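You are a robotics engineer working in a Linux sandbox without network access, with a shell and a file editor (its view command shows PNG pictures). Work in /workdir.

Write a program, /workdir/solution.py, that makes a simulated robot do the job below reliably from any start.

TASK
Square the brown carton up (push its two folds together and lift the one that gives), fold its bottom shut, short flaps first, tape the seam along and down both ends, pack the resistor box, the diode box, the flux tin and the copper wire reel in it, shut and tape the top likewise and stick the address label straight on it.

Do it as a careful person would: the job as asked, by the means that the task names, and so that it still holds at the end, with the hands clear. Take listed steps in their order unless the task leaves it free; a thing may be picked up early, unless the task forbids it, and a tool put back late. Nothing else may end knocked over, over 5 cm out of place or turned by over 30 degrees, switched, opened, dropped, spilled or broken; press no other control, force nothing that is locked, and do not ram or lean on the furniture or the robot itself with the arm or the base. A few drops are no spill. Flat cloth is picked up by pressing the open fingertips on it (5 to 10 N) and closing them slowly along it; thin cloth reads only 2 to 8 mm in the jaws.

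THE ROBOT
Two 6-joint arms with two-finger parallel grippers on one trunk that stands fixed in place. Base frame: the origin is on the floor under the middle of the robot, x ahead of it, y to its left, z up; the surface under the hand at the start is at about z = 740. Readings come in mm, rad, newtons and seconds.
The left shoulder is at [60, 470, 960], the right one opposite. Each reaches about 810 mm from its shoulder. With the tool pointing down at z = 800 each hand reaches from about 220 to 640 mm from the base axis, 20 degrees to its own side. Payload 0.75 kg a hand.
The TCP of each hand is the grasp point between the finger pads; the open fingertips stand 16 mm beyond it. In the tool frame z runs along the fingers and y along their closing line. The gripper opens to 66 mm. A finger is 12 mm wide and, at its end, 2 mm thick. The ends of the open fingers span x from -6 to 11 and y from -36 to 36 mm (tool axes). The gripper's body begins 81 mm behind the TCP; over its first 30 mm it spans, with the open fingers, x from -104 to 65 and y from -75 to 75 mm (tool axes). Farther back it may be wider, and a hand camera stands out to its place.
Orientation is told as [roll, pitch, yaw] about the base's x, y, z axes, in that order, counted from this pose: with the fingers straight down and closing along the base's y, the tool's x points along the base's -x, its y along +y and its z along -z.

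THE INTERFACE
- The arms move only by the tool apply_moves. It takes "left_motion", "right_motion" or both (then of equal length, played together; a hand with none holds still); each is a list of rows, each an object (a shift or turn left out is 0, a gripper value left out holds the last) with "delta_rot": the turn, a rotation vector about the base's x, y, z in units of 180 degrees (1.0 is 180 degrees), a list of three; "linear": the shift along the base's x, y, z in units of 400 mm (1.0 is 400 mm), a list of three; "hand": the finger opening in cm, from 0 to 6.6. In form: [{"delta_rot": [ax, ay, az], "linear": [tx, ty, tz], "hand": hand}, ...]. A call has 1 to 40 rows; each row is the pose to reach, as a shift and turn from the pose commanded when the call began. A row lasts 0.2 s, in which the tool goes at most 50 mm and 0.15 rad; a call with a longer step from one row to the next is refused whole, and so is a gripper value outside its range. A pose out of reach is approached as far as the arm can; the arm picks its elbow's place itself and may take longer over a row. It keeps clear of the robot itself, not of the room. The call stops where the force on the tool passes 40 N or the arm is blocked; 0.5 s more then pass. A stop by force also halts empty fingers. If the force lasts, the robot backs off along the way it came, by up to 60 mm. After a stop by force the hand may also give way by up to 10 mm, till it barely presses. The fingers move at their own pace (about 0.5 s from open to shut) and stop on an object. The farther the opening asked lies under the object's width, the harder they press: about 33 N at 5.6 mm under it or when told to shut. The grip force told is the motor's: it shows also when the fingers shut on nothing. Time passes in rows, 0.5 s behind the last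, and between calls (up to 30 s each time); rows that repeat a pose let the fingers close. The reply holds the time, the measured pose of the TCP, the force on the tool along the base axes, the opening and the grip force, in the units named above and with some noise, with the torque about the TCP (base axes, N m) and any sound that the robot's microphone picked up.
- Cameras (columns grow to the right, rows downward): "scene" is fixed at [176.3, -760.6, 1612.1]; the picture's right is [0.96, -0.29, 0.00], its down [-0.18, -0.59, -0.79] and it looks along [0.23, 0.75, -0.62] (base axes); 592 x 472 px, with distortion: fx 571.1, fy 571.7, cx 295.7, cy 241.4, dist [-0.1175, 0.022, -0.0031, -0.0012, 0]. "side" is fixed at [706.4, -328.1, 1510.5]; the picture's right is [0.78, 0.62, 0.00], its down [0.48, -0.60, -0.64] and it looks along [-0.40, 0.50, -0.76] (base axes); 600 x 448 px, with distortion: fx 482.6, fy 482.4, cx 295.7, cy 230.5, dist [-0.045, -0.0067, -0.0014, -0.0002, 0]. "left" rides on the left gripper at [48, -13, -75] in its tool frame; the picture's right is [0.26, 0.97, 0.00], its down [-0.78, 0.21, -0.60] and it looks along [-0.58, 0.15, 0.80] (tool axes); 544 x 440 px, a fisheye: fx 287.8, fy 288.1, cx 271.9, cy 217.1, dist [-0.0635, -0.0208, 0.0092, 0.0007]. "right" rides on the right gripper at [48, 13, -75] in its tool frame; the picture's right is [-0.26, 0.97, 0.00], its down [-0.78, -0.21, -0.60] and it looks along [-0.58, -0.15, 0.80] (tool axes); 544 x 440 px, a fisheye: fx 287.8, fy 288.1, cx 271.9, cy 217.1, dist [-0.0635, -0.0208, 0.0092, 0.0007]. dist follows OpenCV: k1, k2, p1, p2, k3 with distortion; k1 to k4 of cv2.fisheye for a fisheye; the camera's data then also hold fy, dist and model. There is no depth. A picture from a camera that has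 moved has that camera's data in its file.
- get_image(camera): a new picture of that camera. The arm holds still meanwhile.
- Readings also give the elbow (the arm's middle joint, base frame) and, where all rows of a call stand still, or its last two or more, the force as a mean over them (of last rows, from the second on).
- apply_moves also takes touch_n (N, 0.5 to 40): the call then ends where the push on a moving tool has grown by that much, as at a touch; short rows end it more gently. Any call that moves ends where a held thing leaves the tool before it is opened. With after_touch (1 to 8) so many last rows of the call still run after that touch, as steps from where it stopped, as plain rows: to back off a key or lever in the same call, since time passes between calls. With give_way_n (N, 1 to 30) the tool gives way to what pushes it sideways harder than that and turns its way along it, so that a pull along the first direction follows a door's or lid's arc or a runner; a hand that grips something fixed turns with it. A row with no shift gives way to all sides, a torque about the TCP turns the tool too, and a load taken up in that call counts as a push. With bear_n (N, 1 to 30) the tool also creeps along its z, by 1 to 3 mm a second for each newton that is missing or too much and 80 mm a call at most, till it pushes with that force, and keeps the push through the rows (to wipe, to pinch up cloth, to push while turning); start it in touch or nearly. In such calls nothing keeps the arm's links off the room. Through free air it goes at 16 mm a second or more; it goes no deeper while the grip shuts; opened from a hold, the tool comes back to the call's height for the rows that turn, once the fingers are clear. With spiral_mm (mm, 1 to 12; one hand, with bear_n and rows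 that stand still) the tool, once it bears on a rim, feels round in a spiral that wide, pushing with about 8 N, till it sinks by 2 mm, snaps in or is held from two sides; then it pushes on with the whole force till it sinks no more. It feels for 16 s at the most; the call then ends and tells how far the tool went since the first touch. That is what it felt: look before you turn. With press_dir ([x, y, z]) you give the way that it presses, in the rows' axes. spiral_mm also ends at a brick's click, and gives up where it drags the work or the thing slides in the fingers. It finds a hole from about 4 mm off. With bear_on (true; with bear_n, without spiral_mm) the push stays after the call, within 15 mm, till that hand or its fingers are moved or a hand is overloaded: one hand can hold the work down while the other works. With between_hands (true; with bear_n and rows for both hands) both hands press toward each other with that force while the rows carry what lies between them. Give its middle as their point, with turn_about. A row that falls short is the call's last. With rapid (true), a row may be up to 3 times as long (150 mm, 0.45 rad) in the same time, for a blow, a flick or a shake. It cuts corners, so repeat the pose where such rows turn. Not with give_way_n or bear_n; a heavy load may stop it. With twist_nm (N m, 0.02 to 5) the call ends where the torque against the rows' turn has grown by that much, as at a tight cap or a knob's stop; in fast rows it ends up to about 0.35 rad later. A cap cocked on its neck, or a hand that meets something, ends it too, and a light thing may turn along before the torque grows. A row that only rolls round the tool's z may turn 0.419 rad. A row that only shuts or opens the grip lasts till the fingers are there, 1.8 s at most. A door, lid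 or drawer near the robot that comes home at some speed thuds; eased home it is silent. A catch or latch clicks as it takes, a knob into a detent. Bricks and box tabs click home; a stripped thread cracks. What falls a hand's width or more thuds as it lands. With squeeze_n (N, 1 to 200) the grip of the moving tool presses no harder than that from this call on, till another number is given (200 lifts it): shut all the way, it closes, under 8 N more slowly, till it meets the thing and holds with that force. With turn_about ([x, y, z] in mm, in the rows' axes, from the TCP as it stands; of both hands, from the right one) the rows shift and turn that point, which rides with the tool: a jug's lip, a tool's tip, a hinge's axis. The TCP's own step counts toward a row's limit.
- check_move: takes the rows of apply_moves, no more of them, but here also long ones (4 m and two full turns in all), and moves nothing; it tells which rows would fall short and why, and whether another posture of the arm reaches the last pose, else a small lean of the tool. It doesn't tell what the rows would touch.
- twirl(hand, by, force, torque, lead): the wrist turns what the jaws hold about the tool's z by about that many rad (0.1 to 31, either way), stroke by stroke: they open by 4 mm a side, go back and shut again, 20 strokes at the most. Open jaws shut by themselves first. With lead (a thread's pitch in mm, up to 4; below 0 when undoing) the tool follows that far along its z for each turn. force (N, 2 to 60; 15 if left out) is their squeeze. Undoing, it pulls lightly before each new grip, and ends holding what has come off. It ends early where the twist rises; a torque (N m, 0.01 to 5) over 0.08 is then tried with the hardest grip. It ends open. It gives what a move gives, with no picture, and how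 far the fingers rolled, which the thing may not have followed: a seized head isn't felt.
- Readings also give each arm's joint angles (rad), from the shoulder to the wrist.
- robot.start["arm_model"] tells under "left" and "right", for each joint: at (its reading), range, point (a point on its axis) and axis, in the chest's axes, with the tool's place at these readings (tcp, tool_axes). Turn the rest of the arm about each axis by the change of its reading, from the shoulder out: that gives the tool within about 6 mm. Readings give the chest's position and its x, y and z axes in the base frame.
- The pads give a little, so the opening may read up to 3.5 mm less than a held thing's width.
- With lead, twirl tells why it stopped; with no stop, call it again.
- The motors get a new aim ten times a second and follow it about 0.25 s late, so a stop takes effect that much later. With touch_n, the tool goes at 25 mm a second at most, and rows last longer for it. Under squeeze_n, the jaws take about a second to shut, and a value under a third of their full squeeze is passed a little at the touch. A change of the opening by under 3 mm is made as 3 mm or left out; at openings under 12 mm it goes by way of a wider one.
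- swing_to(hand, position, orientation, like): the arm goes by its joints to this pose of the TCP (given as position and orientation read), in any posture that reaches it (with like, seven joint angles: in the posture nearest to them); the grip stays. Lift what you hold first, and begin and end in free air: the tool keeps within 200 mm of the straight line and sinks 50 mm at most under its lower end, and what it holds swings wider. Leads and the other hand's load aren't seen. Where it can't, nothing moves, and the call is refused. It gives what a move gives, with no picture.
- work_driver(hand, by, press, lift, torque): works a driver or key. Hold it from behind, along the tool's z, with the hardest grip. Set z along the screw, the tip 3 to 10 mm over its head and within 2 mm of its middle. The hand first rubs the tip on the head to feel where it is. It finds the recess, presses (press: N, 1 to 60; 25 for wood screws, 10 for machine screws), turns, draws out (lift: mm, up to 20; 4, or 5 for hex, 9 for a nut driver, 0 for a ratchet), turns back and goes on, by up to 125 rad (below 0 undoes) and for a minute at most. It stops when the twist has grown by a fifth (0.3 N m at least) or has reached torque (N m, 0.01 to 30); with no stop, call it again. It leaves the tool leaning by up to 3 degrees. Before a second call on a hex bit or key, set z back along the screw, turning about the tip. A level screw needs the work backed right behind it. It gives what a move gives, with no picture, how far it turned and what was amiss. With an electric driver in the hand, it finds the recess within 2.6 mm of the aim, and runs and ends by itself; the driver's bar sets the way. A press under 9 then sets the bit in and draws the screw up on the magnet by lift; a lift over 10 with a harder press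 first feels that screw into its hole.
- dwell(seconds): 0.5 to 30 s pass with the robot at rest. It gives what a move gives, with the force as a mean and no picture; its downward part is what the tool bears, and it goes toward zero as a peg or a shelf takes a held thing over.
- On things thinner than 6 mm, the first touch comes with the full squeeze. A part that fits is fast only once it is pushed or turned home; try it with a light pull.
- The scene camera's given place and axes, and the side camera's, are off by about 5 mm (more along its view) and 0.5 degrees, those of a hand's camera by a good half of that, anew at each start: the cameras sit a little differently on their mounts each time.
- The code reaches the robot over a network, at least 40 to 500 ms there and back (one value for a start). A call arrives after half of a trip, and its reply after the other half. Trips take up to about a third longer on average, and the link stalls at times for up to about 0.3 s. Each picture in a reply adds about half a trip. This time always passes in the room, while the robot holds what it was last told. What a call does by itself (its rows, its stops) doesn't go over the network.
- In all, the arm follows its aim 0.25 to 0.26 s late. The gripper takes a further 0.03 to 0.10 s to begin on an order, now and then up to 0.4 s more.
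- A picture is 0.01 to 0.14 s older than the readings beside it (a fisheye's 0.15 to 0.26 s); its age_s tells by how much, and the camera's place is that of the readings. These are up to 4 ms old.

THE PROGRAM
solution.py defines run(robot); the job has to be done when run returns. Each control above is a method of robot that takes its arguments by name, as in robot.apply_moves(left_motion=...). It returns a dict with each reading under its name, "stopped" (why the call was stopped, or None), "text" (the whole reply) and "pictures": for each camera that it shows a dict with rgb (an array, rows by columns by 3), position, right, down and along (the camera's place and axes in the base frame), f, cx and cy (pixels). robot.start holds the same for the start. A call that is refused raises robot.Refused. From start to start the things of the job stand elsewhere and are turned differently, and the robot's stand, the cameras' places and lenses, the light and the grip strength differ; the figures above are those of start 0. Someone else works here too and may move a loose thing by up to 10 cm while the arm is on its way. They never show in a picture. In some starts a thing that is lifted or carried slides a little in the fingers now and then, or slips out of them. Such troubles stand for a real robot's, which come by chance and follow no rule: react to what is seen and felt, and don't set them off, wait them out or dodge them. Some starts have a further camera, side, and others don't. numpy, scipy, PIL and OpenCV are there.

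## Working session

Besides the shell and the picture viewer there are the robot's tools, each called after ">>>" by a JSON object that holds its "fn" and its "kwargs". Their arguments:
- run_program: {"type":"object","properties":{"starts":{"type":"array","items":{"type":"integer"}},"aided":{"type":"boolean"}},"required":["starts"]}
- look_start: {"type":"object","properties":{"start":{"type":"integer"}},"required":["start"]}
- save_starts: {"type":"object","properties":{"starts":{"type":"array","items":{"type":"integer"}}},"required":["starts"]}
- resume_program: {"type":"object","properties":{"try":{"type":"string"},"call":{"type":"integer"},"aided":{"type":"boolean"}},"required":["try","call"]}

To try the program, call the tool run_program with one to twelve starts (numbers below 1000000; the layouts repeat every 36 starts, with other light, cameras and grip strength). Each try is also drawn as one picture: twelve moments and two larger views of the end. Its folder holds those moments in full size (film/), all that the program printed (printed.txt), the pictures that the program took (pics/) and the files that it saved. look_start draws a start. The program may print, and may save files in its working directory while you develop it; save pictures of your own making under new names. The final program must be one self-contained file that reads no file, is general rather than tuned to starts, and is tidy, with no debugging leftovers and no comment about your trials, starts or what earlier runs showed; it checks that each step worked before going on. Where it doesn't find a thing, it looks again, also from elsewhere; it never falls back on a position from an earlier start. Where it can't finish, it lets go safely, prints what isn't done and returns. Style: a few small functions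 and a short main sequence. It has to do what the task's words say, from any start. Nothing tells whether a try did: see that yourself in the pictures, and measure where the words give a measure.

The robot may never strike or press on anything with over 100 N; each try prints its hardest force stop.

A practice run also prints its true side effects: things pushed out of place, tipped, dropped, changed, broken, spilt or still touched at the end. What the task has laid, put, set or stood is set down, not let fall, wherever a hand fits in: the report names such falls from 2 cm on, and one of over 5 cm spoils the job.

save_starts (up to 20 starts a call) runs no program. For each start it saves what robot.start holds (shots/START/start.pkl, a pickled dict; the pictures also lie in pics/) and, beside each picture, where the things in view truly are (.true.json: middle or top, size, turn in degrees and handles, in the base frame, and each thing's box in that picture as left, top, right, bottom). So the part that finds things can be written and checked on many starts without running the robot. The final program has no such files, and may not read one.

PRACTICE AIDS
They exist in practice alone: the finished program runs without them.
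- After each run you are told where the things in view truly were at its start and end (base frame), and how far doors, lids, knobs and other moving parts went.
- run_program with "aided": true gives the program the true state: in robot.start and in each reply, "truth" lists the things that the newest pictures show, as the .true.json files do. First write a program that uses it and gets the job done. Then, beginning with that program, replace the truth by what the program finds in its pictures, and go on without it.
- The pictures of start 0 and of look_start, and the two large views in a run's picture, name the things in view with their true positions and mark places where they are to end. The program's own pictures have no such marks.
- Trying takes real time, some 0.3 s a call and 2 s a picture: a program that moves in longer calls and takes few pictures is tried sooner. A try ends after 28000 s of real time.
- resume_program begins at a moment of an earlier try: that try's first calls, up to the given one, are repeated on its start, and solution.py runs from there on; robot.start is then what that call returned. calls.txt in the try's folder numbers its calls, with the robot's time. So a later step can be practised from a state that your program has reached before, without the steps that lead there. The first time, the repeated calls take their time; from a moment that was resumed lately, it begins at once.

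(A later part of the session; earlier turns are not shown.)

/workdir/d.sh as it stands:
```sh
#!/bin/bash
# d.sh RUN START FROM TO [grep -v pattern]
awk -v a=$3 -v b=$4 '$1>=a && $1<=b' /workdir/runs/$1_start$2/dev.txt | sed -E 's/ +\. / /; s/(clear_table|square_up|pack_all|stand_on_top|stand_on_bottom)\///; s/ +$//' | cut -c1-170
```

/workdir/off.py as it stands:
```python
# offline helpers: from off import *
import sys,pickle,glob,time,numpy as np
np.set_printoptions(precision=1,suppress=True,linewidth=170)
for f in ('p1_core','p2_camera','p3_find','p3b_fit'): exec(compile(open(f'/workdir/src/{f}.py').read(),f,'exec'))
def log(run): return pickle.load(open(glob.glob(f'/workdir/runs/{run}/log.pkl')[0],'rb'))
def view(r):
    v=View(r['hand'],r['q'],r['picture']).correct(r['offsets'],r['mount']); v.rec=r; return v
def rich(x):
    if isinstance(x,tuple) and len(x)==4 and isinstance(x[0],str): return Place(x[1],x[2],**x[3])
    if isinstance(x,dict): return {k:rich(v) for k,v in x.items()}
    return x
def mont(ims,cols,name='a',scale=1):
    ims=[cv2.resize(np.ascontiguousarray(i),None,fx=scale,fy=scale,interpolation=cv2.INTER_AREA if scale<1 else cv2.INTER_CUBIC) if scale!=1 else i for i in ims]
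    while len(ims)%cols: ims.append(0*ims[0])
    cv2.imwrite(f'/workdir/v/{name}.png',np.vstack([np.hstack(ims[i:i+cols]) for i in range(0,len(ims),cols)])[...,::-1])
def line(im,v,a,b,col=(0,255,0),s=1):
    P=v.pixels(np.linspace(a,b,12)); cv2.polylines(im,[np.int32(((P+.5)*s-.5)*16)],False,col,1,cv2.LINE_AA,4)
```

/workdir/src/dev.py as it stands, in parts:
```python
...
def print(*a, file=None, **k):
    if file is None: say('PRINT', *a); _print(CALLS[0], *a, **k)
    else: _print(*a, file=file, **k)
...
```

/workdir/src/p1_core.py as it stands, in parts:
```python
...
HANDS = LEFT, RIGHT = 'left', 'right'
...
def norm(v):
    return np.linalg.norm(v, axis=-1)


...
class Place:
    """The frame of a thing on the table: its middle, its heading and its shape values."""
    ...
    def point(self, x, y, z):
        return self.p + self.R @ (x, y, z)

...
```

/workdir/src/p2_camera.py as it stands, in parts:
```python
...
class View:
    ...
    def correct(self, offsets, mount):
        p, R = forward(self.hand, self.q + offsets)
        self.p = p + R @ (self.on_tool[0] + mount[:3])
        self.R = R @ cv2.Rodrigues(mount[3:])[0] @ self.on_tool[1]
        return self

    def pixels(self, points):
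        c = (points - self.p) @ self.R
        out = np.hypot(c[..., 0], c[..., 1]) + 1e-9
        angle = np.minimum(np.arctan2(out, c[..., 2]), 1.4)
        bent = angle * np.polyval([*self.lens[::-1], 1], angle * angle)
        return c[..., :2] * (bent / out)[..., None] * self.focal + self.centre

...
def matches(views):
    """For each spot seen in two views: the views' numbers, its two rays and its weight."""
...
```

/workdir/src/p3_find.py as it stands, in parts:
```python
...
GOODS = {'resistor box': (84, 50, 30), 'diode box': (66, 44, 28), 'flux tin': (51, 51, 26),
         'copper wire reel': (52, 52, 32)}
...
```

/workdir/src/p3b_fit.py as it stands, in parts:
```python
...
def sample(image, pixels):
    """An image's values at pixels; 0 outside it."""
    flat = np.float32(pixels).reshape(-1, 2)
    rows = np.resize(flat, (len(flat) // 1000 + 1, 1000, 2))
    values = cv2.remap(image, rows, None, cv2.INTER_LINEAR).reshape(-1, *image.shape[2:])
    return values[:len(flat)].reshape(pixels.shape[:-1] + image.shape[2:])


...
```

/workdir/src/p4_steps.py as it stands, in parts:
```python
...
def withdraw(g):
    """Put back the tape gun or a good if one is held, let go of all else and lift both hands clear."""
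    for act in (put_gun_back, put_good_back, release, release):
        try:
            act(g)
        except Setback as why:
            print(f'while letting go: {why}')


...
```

```bash
cd /workdir && for a in "0 375 402" "28 369 381" "31 402 414" "25 362 372"; do echo "== $a"; ./d.sh 089 $a | grep -E "put_gun|grip TRUE|gun TRUE" | sed 's/tape\///; s/put_gun_back//' | cut -c1-100; done; echo; ./d.sh 089 4 283 298 | cut -c1-120
```

```text
== 0 375 402
389 roll_tape/find_gun_in_hand grip TRUE a120 118,-33,224
397  t710 l 157,34,1217 e1,0,0 F2,8,-9 w23
398  t719 l 588,537,1015 e0,1,1 F0,0,-1 w22
399  t727 l 413,522,893 e-47,3,-125 F-1,0,6 w64 stopped in row 36 (left hand): the force on the tool
400  t728 l 414,520,896 e-1,3,-3 F0,1,10 w60
401  t728 r 298,-173,1017 e0,0,0 F1,1,0 w20
402 withdraw/ t731 l 413,523,1219 e0,0,3 F-4,0,-10 w22
== 28 369 381
373  t824 l 158,24,1223 e-1,-1,-2 F0,8,-10 w23
374  t832 l 587,522,1026 e0,0,-2 F0,-1,-2 w22
375  t834 l 588,522,1022 e0,0,2 F-2,1,-3 w22
376  t835 l 590,522,1026 e-2,0,-2 F1,0,-8 w22
377  t836 l 588,522,1024 e0,-1,0 F5,1,-5 w22
378  t845 l 408,519,903 e-52,6,-131 F-1,1,8 w59 stopped in row 38 (left hand): the force on the tool
379  t846 l 409,517,904 e0,2,-1 F1,1,7 w57
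380  t847 r 299,-171,1019 e0,0,0 F0,0,-1 w20
381 withdraw/ t850 l 408,519,1224 e0,0,3 F-5,-2,-10 w22
== 31 402 414
405  t712 l 166,22,1217 e-1,0,-1 F1,8,-10 w22
406  t721 l 610,572,1037 e-1,0,-22 F0,1,-2 w22
407  t721 l 610,572,1018 e-1,-1,-3 F0,0,-2 w22
408  t722 l 609,569,1013 e0,2,2 F-2,-1,-4 w22
409  t723 l 611,572,1016 e-2,0,-1 F-6,-2,-5 w22
410  t724 l 609,572,1014 e0,0,1 F7,2,-4 w22
411  t733 l 394,575,831 e-13,1,-57 F0,0,1 w22
412  t735 l 378,575,774 e1,0,-1 F0,1,0 w22
413  t736 l 378,575,774 e1,0,0 F0,0,3 w45
414  t738 l 380,566,922 e0,0,1 F0,0,-3 w45
== 25 362 372
365  t696 l 157,30,1212 e0,0,-2 F0,9,-9 w22
366  t705 l 598,528,1014 e1,0,-3 F1,-1,-1 w22
367  t706 l 599,528,1011 e-1,-1,-1 F-4,-1,-5 w22
368  t707 l 598,527,1007 e0,0,3 F0,1,-2 w22
369  t708 l 599,527,1010 e-1,0,0 F1,-1,-7 w22
370  t717 l 388,538,819 e-11,1,-50 F0,-1,2 w22
371  t719 l 377,539,769 e0,0,-1 F0,-1,1 w22
372  t721 l 376,539,769 e0,0,0 F0,1,2 w45

283 tape/find_carton t502 l 339,370,1100 e0,-1,0 F-4,0,-3 w66
285 tape/find_carton carton TRUE 390,180,866 y34 lstanding s87 c0 n99 f97 r90 l90 t0
286 tape/take_gun/find_gun t507 l 353,503,995 e0,0,0 F-1,0,3 w66
290 tape/take_gun/find_gun gun TRUE 448,546,769 y5
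291 tape/take_gun t510 l 364,500,930 e-1,0,-1 F1,-1,3 w45
292 tape/take_gun t511 l 361,518,792 e1,1,-2 F2,0,2 w45
293 tape/take_gun t512 l 361,519,788 e1,0,2 F1,0,2 w45
294 tape/take_gun t513 l 361,520,790 e1,-1,0 F0,0,-4 w45
295 tape/take_gun t515 l 371,524,779 e-9,-4,-18 F-3,-1,11 w45 stopped in row 3 (left hand): the force on the tool passed
296 tape/take_gun t515 l 371,524,779 e0,0,0 F-2,-1,3 w45
297 tape/take_gun t516 r 372,178,924 e0,-1,-5 F2,6,5 w66
297 PRINT tape the seam: stopped in row 3 (left hand): the force on the tool passed its limit at 40 N (the readings are 
298 withdraw/release t517 l 371,524,780 e0,0,0 F-1,-1,6 w45
```

```bash
cd /workdir && ./d.sh 089 0 160 215 | grep -v "find_good t" | sed 's/park\///' | cut -c1-110 | sed -n 1,60p
```

```text
161 find_good good flux tin TRUE 406,-93,753 y-179
167 find_good good resistor box TRUE 322,143,755 y92
167 find_good good diode box TRUE 351,-15,754 y150
168 pick t301 r 300,-171,1017 e0,1,3 F2,5,2 w66
169 pick t304 l 361,-20,862 e1,-1,2 F0,0,2 w66
171 pick/find_good good diode box TRUE 351,-15,754 y150
172 pick t306 l 360,-20,794 e2,-1,0 F0,0,2 w62
173 pick t307 l 362,-21,793 e0,0,1 F-2,6,1 w62
174 pick t309 l 363,-21,754 e-1,0,0 F-2,4,2 w62
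175 pick t310 l 365,-23,755 e-3,2,-1 F-1,4,2 w42
176 pick t312 l 365,-21,864 e-3,0,0 F0,-1,-3 w42
177 set_down t319 l 367,-39,863 e0,-1,1 F0,0,1 w42
178 set_down t321 l 366,-39,797 e1,0,2 F2,-1,2 w42
179 set_down t322 l 367,-39,797 e1,-1,2 F2,-4,-3 w42
180 set_down t323 l 369,-42,802 e-1,2,-3 F0,1,-3 w42
181 set_down t324 l 367,-40,800 e0,0,-1 F4,-8,-2 w42
182 set_down t326 l 368,-39,758 e-1,-1,-3 F1,0,3 w42
183 set_down t327 l 368,-38,756 e-1,-2,-1 F-1,1,2 w53
184 set_down t329 l 369,-39,795 e-2,-1,-1 F2,-2,-3 w53
185 set_down t330 l 369,-38,864 e-2,-1,0 F0,0,-2 w53
187 find_good good diode box TRUE 363,-20,754 y122
193 find_good good resistor box TRUE 322,143,755 y92
193 find_good good resistor box TRUE 322,143,755 y92
193 STAGE 2 square_up(g) t339
194 lay_ready/drag/slide t344 r 300,-171,1017 e0,1,3 F2,4,1 w66
195 lay_ready/drag/slide t346 l 503,234,856 e1,1,-2 F-6,2,0 w20
196 lay_ready/drag/slide t347 l 503,236,771 e0,-1,-2 F0,-1,2 w20
197 lay_ready/drag/slide t348 l 505,234,768 e-1,1,1 F-6,3,0 w20
198 lay_ready/drag/slide t349 l 504,234,770 e0,0,-1 F7,-3,-2 w20
199 lay_ready/drag/slide t351 l 497,237,750 e6,-3,-1 F-8,5,19 w19
200 lay_ready/drag/slide t355 l 367,239,751 e1,-1,-3 F9,-2,8 w20  heard: thud
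201 lay_ready/drag/slide t356 l 368,238,847 e0,0,1 F0,0,-3 w20
202 lay_ready/find_carton t360 l 347,349,1063 e-1,1,2 F0,-1,-4 w66
203 lay_ready/find_carton t362 r 251,64,1008 e0,1,-2 F-2,-6,-2 w66
207 lay_ready/find_carton carton TRUE 374,263,746 y1 llying s2 c0 n0 f0 r0 l0 t1
208 cage_folds t368 l 373,467,847 e1,0,-1 F1,1,2 w66
209 cage_folds t372 r 381,56,852 e0,-1,-2 F-5,-7,0 w66
210 cage_folds t373 l 372,464,762 e1,0,-1 F1,1,2 w5 r 381,54,764 e0,3,1 F-4,-5,2 w15
211 cage_folds t374 r 381,59,764 e0,-1,0 F-3,-6,2 w15
212 cage_folds t376 l 369,462,739 e4,0,0 F-7,2,12 w5 r 382,61,742 e-1,-1,-5 F-4,-9,11 w14
213 cage_folds t378 l 371,457,738 e3,-8,-1 F-4,24,12 w4 r 380,73,741 e0,1,-2 F-11,-29,15 w13
214 pop/press_folds t380 l 372,457,740 e1,0,-1 F-2,5,-1 w4 r 380,73,765 e1,0,1 F6,2,-4 w14
215 pop/press_folds t381 l 371,455,741 e2,1,-2 F-2,10,-2 w4 r 380,72,764 e0,0,1 F6,-5,-2 w13
```

```bash
cd /workdir && ls runs/089_start0 runs/089_start0/film | tr '\n' ' '; for s in 0 21 28 25 31 4; do echo -n "$s: "; grep -m3 -E "^(39[6-9]|40[0-1])[ :.]" runs/089_start$s/calls.txt | cut -c1-100 | head -1; done; cat src/x2.py; cat > t14.py <<'E'
from off import *
ims=[]
for s in (4,0,17,23):
    e=[e for e in log('089_start%d'%s) if e['kind']=='gun'][0]; v=view(e['views'][0]); G=rich(e['true'])
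    u,w=np.meshgrid(np.arange(-180,180,.5),np.arange(90,-90,-.5)); 
    P=G.p+np.stack([u,w,0*u+18],-1)@G.R.T
    im=sample(v.rgb,v.pixels(P)).copy()
    cv2.rectangle(im,(int((180-153)*2),int((90+7)*2)),(int((180-23)*2),int((90+29)*2)),(0,255,0),1)
    cv2.circle(im,(int((180+39)*2),int((90-9.5)*2)),106,(0,255,0),1); cv2.circle(im,(int((180+142.5)*2),int((90+51.5)*2)),22,(0,255,0),1)
    ims.append(im); print(s,G.p,G.yaw,np.degrees(e['views'][0]['offsets']).round(1),e['views'][0]['mount'][:3])
mont(ims,2)
E
python3 t14.py
```

```text
runs/089_start0: calls.txt dev.txt film film.png log.pkl pics printed.txt solution.py states.pkl  runs/089_start0/film: 00_0s.png 01_36s.png 02_81s.png 03_131s.png 04_188s.png 05_262s.png 06_403s.png 07_560s.png 08_727s.png 09_828s.png 10_963s.png 11_1119s.png 0: 396 709.7 s apply_moves
21: 396 690.2 s apply_moves
28: 396 889.5 s dwell
25: 396 767.0 s apply_moves
31: 396 689.3 s dwell
4: 396 663.0 s swing_to
def guntest(g, depth):
    DEPTH[0] = depth
    try:
        take_gun(g); print('depth', depth, 'force', g.last['left_finger_force'], show(g.grip), 'w-off %.0f' % (gun_axes(g.grip[0]).T @ g.grip[1])[2])
        g.left.shift(-30, 0, -40); find_gun_in_hand(g)
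    except Setback as e: print('depth', depth, e)
    put_gun_back(g); t = find_gun(g); print('   back', I(t.p - g.gun_home.p), '%.0f' % (t.yaw - g.gun_home.yaw))
STAGES = ['calibrate(g)', 'guntest(g,17)', 'guntest(g,24)', 'guntest(g,10)']
4 [448. 546. 769.] 5.0 [-1.3  0.1  0.4  3.5 -0.8 -0.5] [-0.1  3.5 -0. ]
0 [452. 548. 769.] 3.0 [ 2.3  0.5 -0.2 -5.7 -0.1  0.3] [-1.2  2.9  1.9]
17 [485. 555. 769.] 0.0 [-0.7  0.  -0.1  3.6 -2.5  1.9] [ 0.  -0.4  2.1]
23 [466. 557. 769.] -1.0 [-0.3 -0.6  0.4 -0.2 -0.3  0.9] [-0.2 -0.6 -1.1]
```

View /workdir/v/a.png

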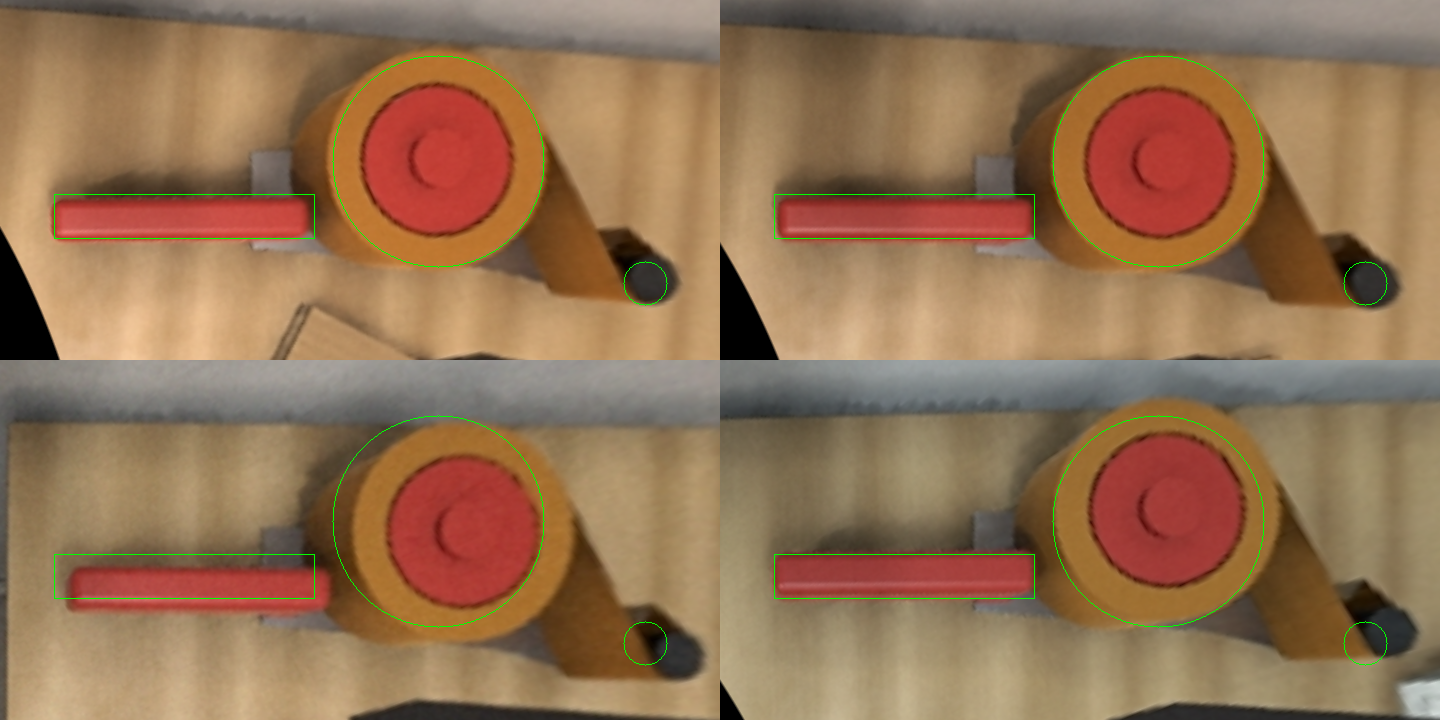

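```bash
cd /workdir && cat > t15.py <<'E'
from off import *
import os
RUNS=['089_start%d'%s for s in (0,4,17,21,23,25,28,31)]+['088_start1']+['086_start%d'%s for s in (13,24,6,11)]
for run in RUNS:
    L=log(run); V=[view(e['views'][0]) for e in L if e['kind']=='cal']
    t=time.time(); M=matches(V); i,j,ri,rj,w=M
    E={h:[e for e in L if e['kind']!='cal' for r in e['views'] if r['hand']==h][0] for h in HANDS}
    E={h:[np.r_[r['offsets'],r['mount']] for r in E[h]['views'] if r['hand']==h][0] for h in HANDS}
    for v in V: v.correct(*np.split(E[v.hand],2))
    p,R=np.array([v.p for v in V]),np.array([v.R for v in V])
    a,b,base=np.einsum('nij,nj->ni',R[i],ri),np.einsum('nij,nj->ni',R[j],rj),p[j]-p[i]
    ac=np.cross(base,a); miss=(ac*b).sum(1)/np.hypot(norm(ac),norm(np.cross(base,b)))
    H=np.array([v.hand==LEFT for v in V]); kind=H[i]*1+H[j]
    print(run,len(V),'n',len(i),'in RR/RL/LL',[int((abs(miss[kind==k])<.003).sum()) for k in range(3)],'share',[round((abs(miss[kind==k])<.003).mean(),2).item() for k in range(3)],*[np.degrees(E[h][:6]) for h in HANDS])
    pickle.dump((M,E),open(f'runs/{run}/M.pkl','wb'))
E
python3 t15.py
```

```text
089_start0 20 n 12739 in RR/RL/LL [1930, 3066, 1499] share [0.61, 0.48, 0.47] [ 2.3  0.5 -0.2 -5.7 -0.1  0.3] [ 0.5  0.8 -1.1 -1.5  2.3  4.4]
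089_start4 20 n 11640 in RR/RL/LL [1637, 2208, 2327] share [0.6, 0.44, 0.6] [-1.3  0.1  0.4  3.5 -0.8 -0.5] [-0.6  0.6 -0.7  1.7  0.   2.7]
089_start17 20 n 12401 in RR/RL/LL [1490, 3034, 2067] share [0.56, 0.5, 0.56] [-0.7  0.  -0.1  3.6 -2.5  1.9] [-1.5  0.  -0.1  1.6  0.9  1.5]
089_start21 20 n 13056 in RR/RL/LL [1740, 3318, 2444] share [0.59, 0.54, 0.61] [ 0.8 -0.2  0.4 -2.2  0.7  2. ] [ 0.3 -0.2  0.3 -1.2  1.  -3. ]
089_start23 20 n 9113 in RR/RL/LL [1623, 1848, 1601] share [0.64, 0.49, 0.58] [-0.3 -0.6  0.4 -0.2 -0.3  0.9] [ 1.  -0.3  0.1 -1.8 -1.6 -0.4]
089_start25 20 n 9568 in RR/RL/LL [1104, 1954, 1478] share [0.51, 0.42, 0.53] [ 0.3 -0.2  0.1 -1.2  0.9  2.4] [ 1.3 -0.  -0.5 -3.1  1.3 -1.3]
089_start28 20 n 12140 in RR/RL/LL [1512, 3102, 2137] share [0.55, 0.52, 0.62] [ 2.   0.4 -0.2 -2.6 -2.4 -2.2] [-1.2  0.1  0.1  0.4  3.6  0.3]
089_start31 20 n 11903 in RR/RL/LL [1431, 2960, 2148] share [0.57, 0.52, 0.57] [-0.7 -0.1  0.   1.9 -0.6  1.5] [-0.2 -0.1 -0.1 -0.2 -0.3 -0.3]
088_start1 20 n 11393 in RR/RL/LL [1369, 2763, 2322] share [0.57, 0.52, 0.64] [ 0.1  0.1  0.   0.1 -1.7  1.5] [-0.4  0.1 -0.3  1.1 -0.6  4.9]
086_start13 20 n 10636 in RR/RL/LL [1297, 2534, 1584] share [0.55, 0.48, 0.52] [ 2.   0.7 -0.2 -4.  -1.8  2.1] [ 0.3  0.4  0.5 -2.6  0.4 -4.8]
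086_start24 20 n 8652 in RR/RL/LL [1279, 1657, 1368] share [0.58, 0.44, 0.51] [ 0.6  0.3 -0.2 -3.6  2.4  0.5] [ 1.1  0.1  0.1 -0.9 -2.   2.8]
086_start6 20 n 12021 in RR/RL/LL [1597, 2934, 2413] share [0.61, 0.54, 0.61] [ 0.4  0.6  0.   0.5 -0.5  6.7] [ 0.4  0.3  0.8 -3.   1.1  3.3]
086_start11 20 n 11503 in RR/RL/LL [1426, 2905, 2086] share [0.58, 0.53, 0.59] [-0.5  0.1  0.2  1.5 -0.8  0.6] [ 0.9  0.2  0.1 -2.3 -1.6 -1.6]
```

```bash
cd /workdir && cat >> off.py <<'E'
def ortho(v,G,z,hx,hy,s=1):
    u,w=np.meshgrid(np.arange(-hx,hx,1/s)+.5/s,np.arange(hy,-hy,-1/s)-.5/s)
    return sample(v.rgb,v.pixels(G.p+np.stack([u,w,0*u+z],-1)@G.R.T)).copy()
E
cat > t16.py <<'E'
from off import *
rows=[]
for run in ('089_start25','089_start23','089_start4'):
    L=log(run); ims=[]
    for n in GOODS:
        es=[e for e in L if e['kind']=='good' and e['args'][0]==n and e['true']]
        e=es[0]; G=rich(e['true']); ims.append(ortho(view(e['views'][-1]),G,GOODS[n][2]/2,60,50,1.5))
        e=([e for e in es if len(e['views'])==1] or es)[0]; G=rich(e['true']); ims.append(ortho(view(e['views'][0]),G,GOODS[n][2]/2,60,50,1.5))
    e=[e for e in L if e['kind']=='label'][0]
    for r in e['views']: ims.append(ortho(view(r),rich(e['true']),0,90,75,1))
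    rows.append(np.hstack(ims))
for runs in (('089_start25','089_start23'),('089_start4','089_start17')):
    ims=[]
    for run in runs:
        e=[e for e in log(run) if e['kind']=='carton'][0]; G=rich(e['true']); G=Place(G.p,G.yaw+90)
        ims+=[ortho(view(r),G,6,225,155) for r in e['views']]
    rows.append(np.hstack(ims))
mont(rows,1) if 0 else cv2.imwrite('v/a.png',np.vstack(rows)[...,::-1])
E
python3 t16.py
```

```text
(no output)
```

View /workdir/v/a.png

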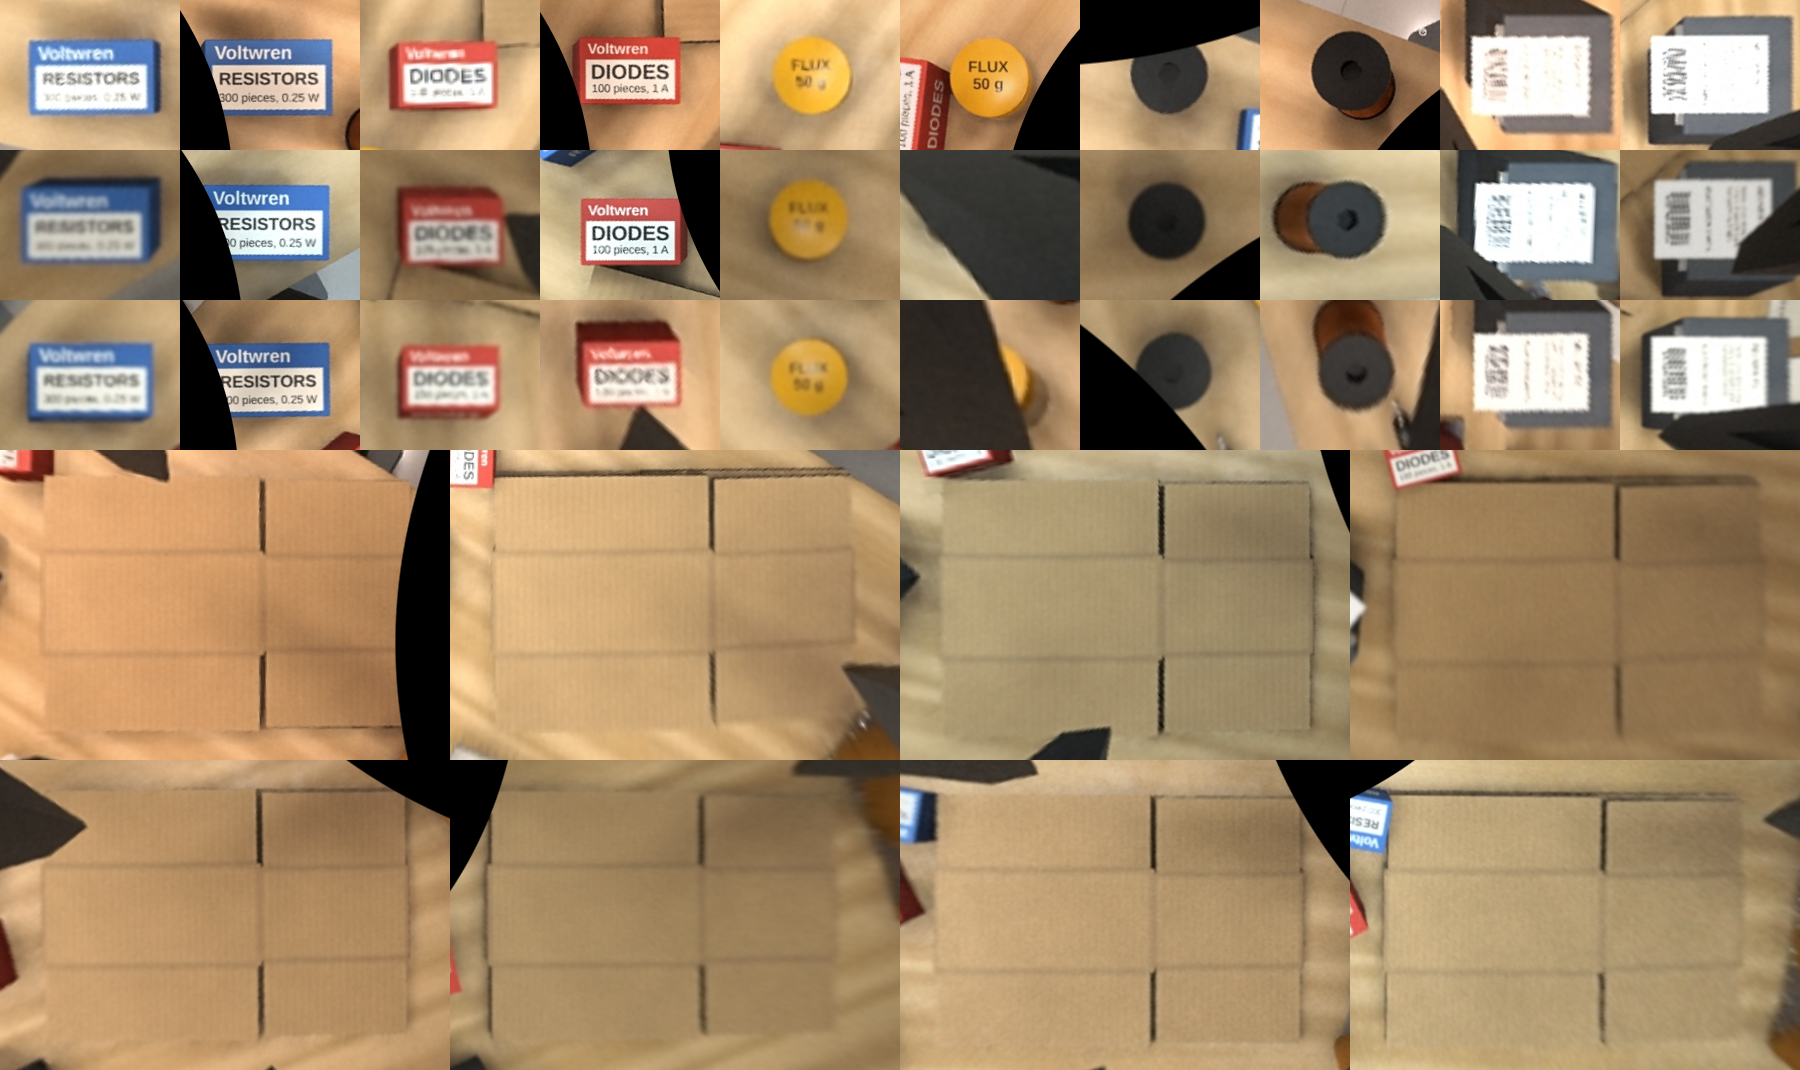

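```bash
cd /workdir && cat > t17.py <<'E'
from off import *
RUNS=['089_start%d'%s for s in (0,4,17,21,23,25,28,31)]+['088_start1']+['086_start%d'%s for s in (13,24,6,11)]
def hues(rgb):
    l=np.log(np.float32(rgb)+8); return np.stack([l[...,0]-l[...,1],l[...,1]-l[...,2],l[...,1]],-1)
gx,gy=np.meshgrid(np.arange(300,640,10),np.arange(-100,480,10)); grid=np.stack([gx,gy,0*gx+745],-1).reshape(-1,3)
S={}; masks=[]
for run in RUNS:
    L=log(run); V=[view(r) for e in L if e['kind']=='cal' for r in e['views']]; wood={}; o=[]
    for h in HANDS:
        Vh=[v for v in V if v.hand==h]; mx=np.max([cv2.blur(v.rgb[...,1],(5,5)) for v in Vh],0); m=mx>.45*np.median(np.sort(mx.ravel())[-60000:])
        if len(masks)<8: masks.append(np.dstack([mx,mx,np.maximum(mx,255*np.uint8(~m))]))
        per=[]
        for v in Vh:
            px=v.pixels(grid); ok=sample(np.float32(m),px)>.9
            if ok.sum()>300: per.append(np.median(sample(hues(v.rgb),px)[ok],0))
        wood[h]=np.median(per,0); o.append('%s %s +-%s'%(h[0],(wood[h]*100).round(),(np.std(per,0)*100).round()))
    print(run,*o)
    def add(k,v,P):
        px=v.pixels(P); c=sample(hues(v.rgb),px)
        if (norm(px-v.centre)<250).all() and (px[:,1]>3).all() and (px[:,1]<150).all(): S.setdefault(k,[]).append(np.median(c,0)-wood[v.hand])
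    for e in L:
        if e['kind'] in('good','label','gun') and e['true']:
            G=rich(e['true'])
            for r in e['views']:
                v=view(r); pts=lambda *a:np.array([G.point(*x) for x in a])
                n=e['args'][0][:4] if e['kind']=='good' else e['kind']
                if n=='resi': add('blue',v,pts((30,15,15),(33,17,15),(28,19,15)))
                if n=='diod': add('red',v,pts((24,13,14),(26,15,14),(22,17,14)))
                if n=='flux': add('yellow',v,pts((0,19,13),(0,-19,13),(19,0,13)))
                if n=='copp': add('black',v,pts((0,15,16),(0,-15,16),(15,0,16)))
                if n=='label': add('white',v,pts((-10,15,0),(0,-15,0),(15,-25,0),(20,0,0))); add('feeder',v,pts((70,15,0),(70,-15,0),(30,48,0)))
                if n=='gun': add('gunred',v,pts((-80,-18,18),(-60,-18,18),(39,30,22))); add('orange',v,pts((39,55,22),(39,-36,22),(-6,10,22)))
for k,a in S.items(): print(k,len(a),*(np.percentile(a,(10,50,90),axis=0)*100).round().T)
mont(masks,4,scale=.5)
E
python3 t17.py
```

```text
089_start0 l [ 21.  31. 513.] +-[2. 5. 6.] r [ 19.  31. 505.] +-[1. 2. 4.]
089_start4 l [ 22.  33. 505.] +-[1. 2. 5.] r [ 18.  33. 500.] +-[0. 1. 6.]
089_start17 l [ 16.  28. 514.] +-[1. 2. 8.] r [ 13.  28. 504.] +-[0. 1. 6.]
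089_start21 l [ 16.  30. 516.] +-[1. 2. 6.] r [ 19.  33. 506.] +-[1. 1. 4.]
089_start23 l [ 11.  26. 509.] +-[1. 2. 4.] r [ 20.  35. 479.] +-[1. 1. 5.]
089_start25 l [ 29.  37. 512.] +-[2. 2. 6.] r [ 19.  32. 515.] +-[1. 1. 6.]
089_start28 l [ 17.  30. 525.] +-[1. 2. 6.] r [ 19.  31. 522.] +-[1. 1. 5.]
089_start31 l [ 17.  27. 514.] +-[1. 3. 7.] r [ 14.  29. 493.] +-[0. 1. 5.]
088_start1 l [ 15.  30. 516.] +-[1. 2. 6.] r [ 18.  30. 512.] +-[0. 1. 3.]
086_start13 l [ 14.  29. 531.] +-[1. 2. 6.] r [ 15.  26. 524.] +-[1. 1. 4.]
086_start24 l [ 21.  30. 521.] +-[1. 1. 4.] r [ 19.  30. 514.] +-[1. 1. 6.]
086_start6 l [ 20.  34. 503.] +-[1. 2. 5.] r [ 21.  35. 504.] +-[0. 1. 2.]
086_start11 l [ 24.  37. 507.] +-[1. 1. 5.] r [ 20.  36. 502.] +-[1. 1. 5.]
blue 78 [-67. -60. -54.] [-77. -73. -69.] [-48. -26. -13.]
red 54 [50. 65. 74.] [-21. -19. -14.] [-83. -59. -47.]
yellow 24 [ 3. 10. 11.] [39. 84. 97.] [ 0.  9. 21.]
black 34 [-19. -18. -16.] [-31. -29. -28.] [-142. -108.  -85.]
gunred 5 [57. 70. 71.] [-22. -22. -20.] [-79. -75. -71.]
orange 1 [22. 22. 22.] [45. 45. 45.] [-38. -38. -38.]
```

View /workdir/v/a.png

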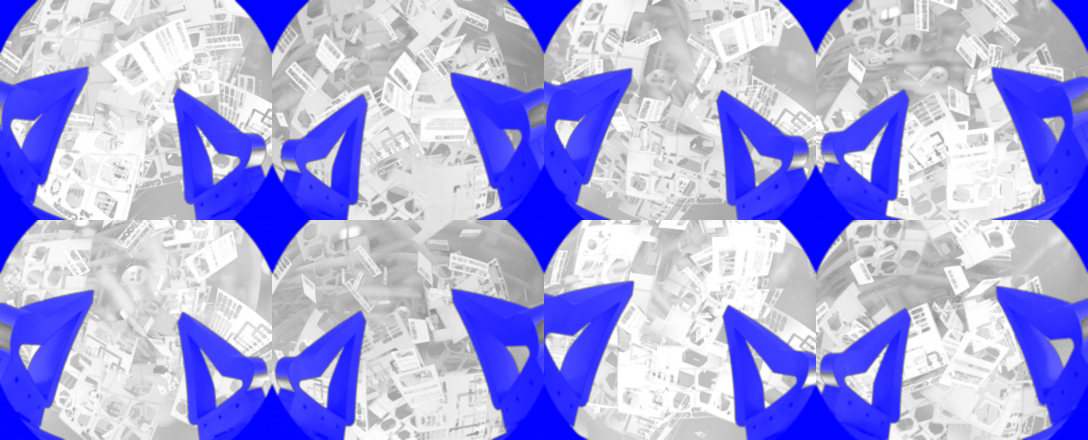

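```bash
cd /workdir; ls; wc -l src/*.py; cat mk.py
```

```text
an1.py
an10.py
an2.py
an3.py
an4.py
an5.py
an6.py
an7.py
an8.py
an9.py
ba1.pkl
ba13.pkl
ba6.pkl
bb1.pkl
bb13.pkl
bb6.pkl
both.sh
cal6.pkl
calib.py
cam.py
chk.py
d.sh
e1.py
e10.py
e11.py
e12.py
e13.py
e14.py
e15.py
e16.py
e17.py
e18.py
e19.py
e2.py
e20.py
e21.py
e22.py
e23.py
e24.py
e25.py
e26.py
e27.py
e28.py
e29.py
e3.py
e30.py
e31.py
e32.py
e33.py
e34.py
e4.py
e5.py
e6.py
e7.py
e8.py
e9.py
ed.py
ed1.py
geo.py
lab.py
last.py
lay.py
mk.py
mk.sh
mont.py
off.py
pics
runs
shots
solution.py
src
start0
t1.py
t10.py
t11.py
t12.py
t13.py
t14.py
t15.py
t16.py
t17.py
t2.py
t3.py
t4.py
t5.py
t6.py
t7.py
t8.py
t9.py
tr.py
up.py
v
work.py
  155 src/dev.py
   81 src/dry.py
  410 src/p1_core.py
  102 src/p2_camera.py
   67 src/p3_find.py
   30 src/p3b_fit.py
   86 src/p3c_look.py
  799 src/p4_steps.py
   19 src/p5_main.py
   13 src/x1.py
    8 src/x2.py
 1770 total
# python3 mk.py [final] [stop=K] [real=carton,good] [quit] [resume=RUN:STAGE] [x=extra.py]
import sys,re,pickle,zlib,base64,glob
o=dict(a.split('=') if '=' in a else (a,1) for a in sys.argv[1:])
P=['p1_core','p2_camera','p3_find','p3b_fit','p3c_look','p4_steps','p5_main']; rd=lambda f:open(f'/workdir/src/{f}.py').read()
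s=''.join(map(rd,P))
if 'final' not in o:
    res=''
    if 'resume' in o:
        run,st=o['resume'].split(':'); d,=glob.glob(f'/workdir/runs/{run}'); S=pickle.load(open(d+'/states.pkl','rb'))[int(st)]; res=base64.b64encode(zlib.compress(pickle.dumps(S))).decode(); print('resume',d.split('/')[-1],'call',S['call'])
    names=[n for n in re.findall(r'^def (\w+)',rd('p4_steps')+rd('p3c_look'),re.M) if n not in('require','step','first_found','looks','survey')]
    real=o.get('real',''); real='carton,good,label,gun,grip' if real=='all' else real
    s+=f"\nSTOP={o.get('stop',99)}; REAL={real.split(',')}; QUIT={o.get('quit',0)}; STEPNAMES={set(names)}\nRESUME='{res}'\n"+rd('dev')
    if 'x' in o: s+='\n'+rd(o['x'])
compile(s,'s','exec'); open('/workdir/solution.py','w').write(s)
```

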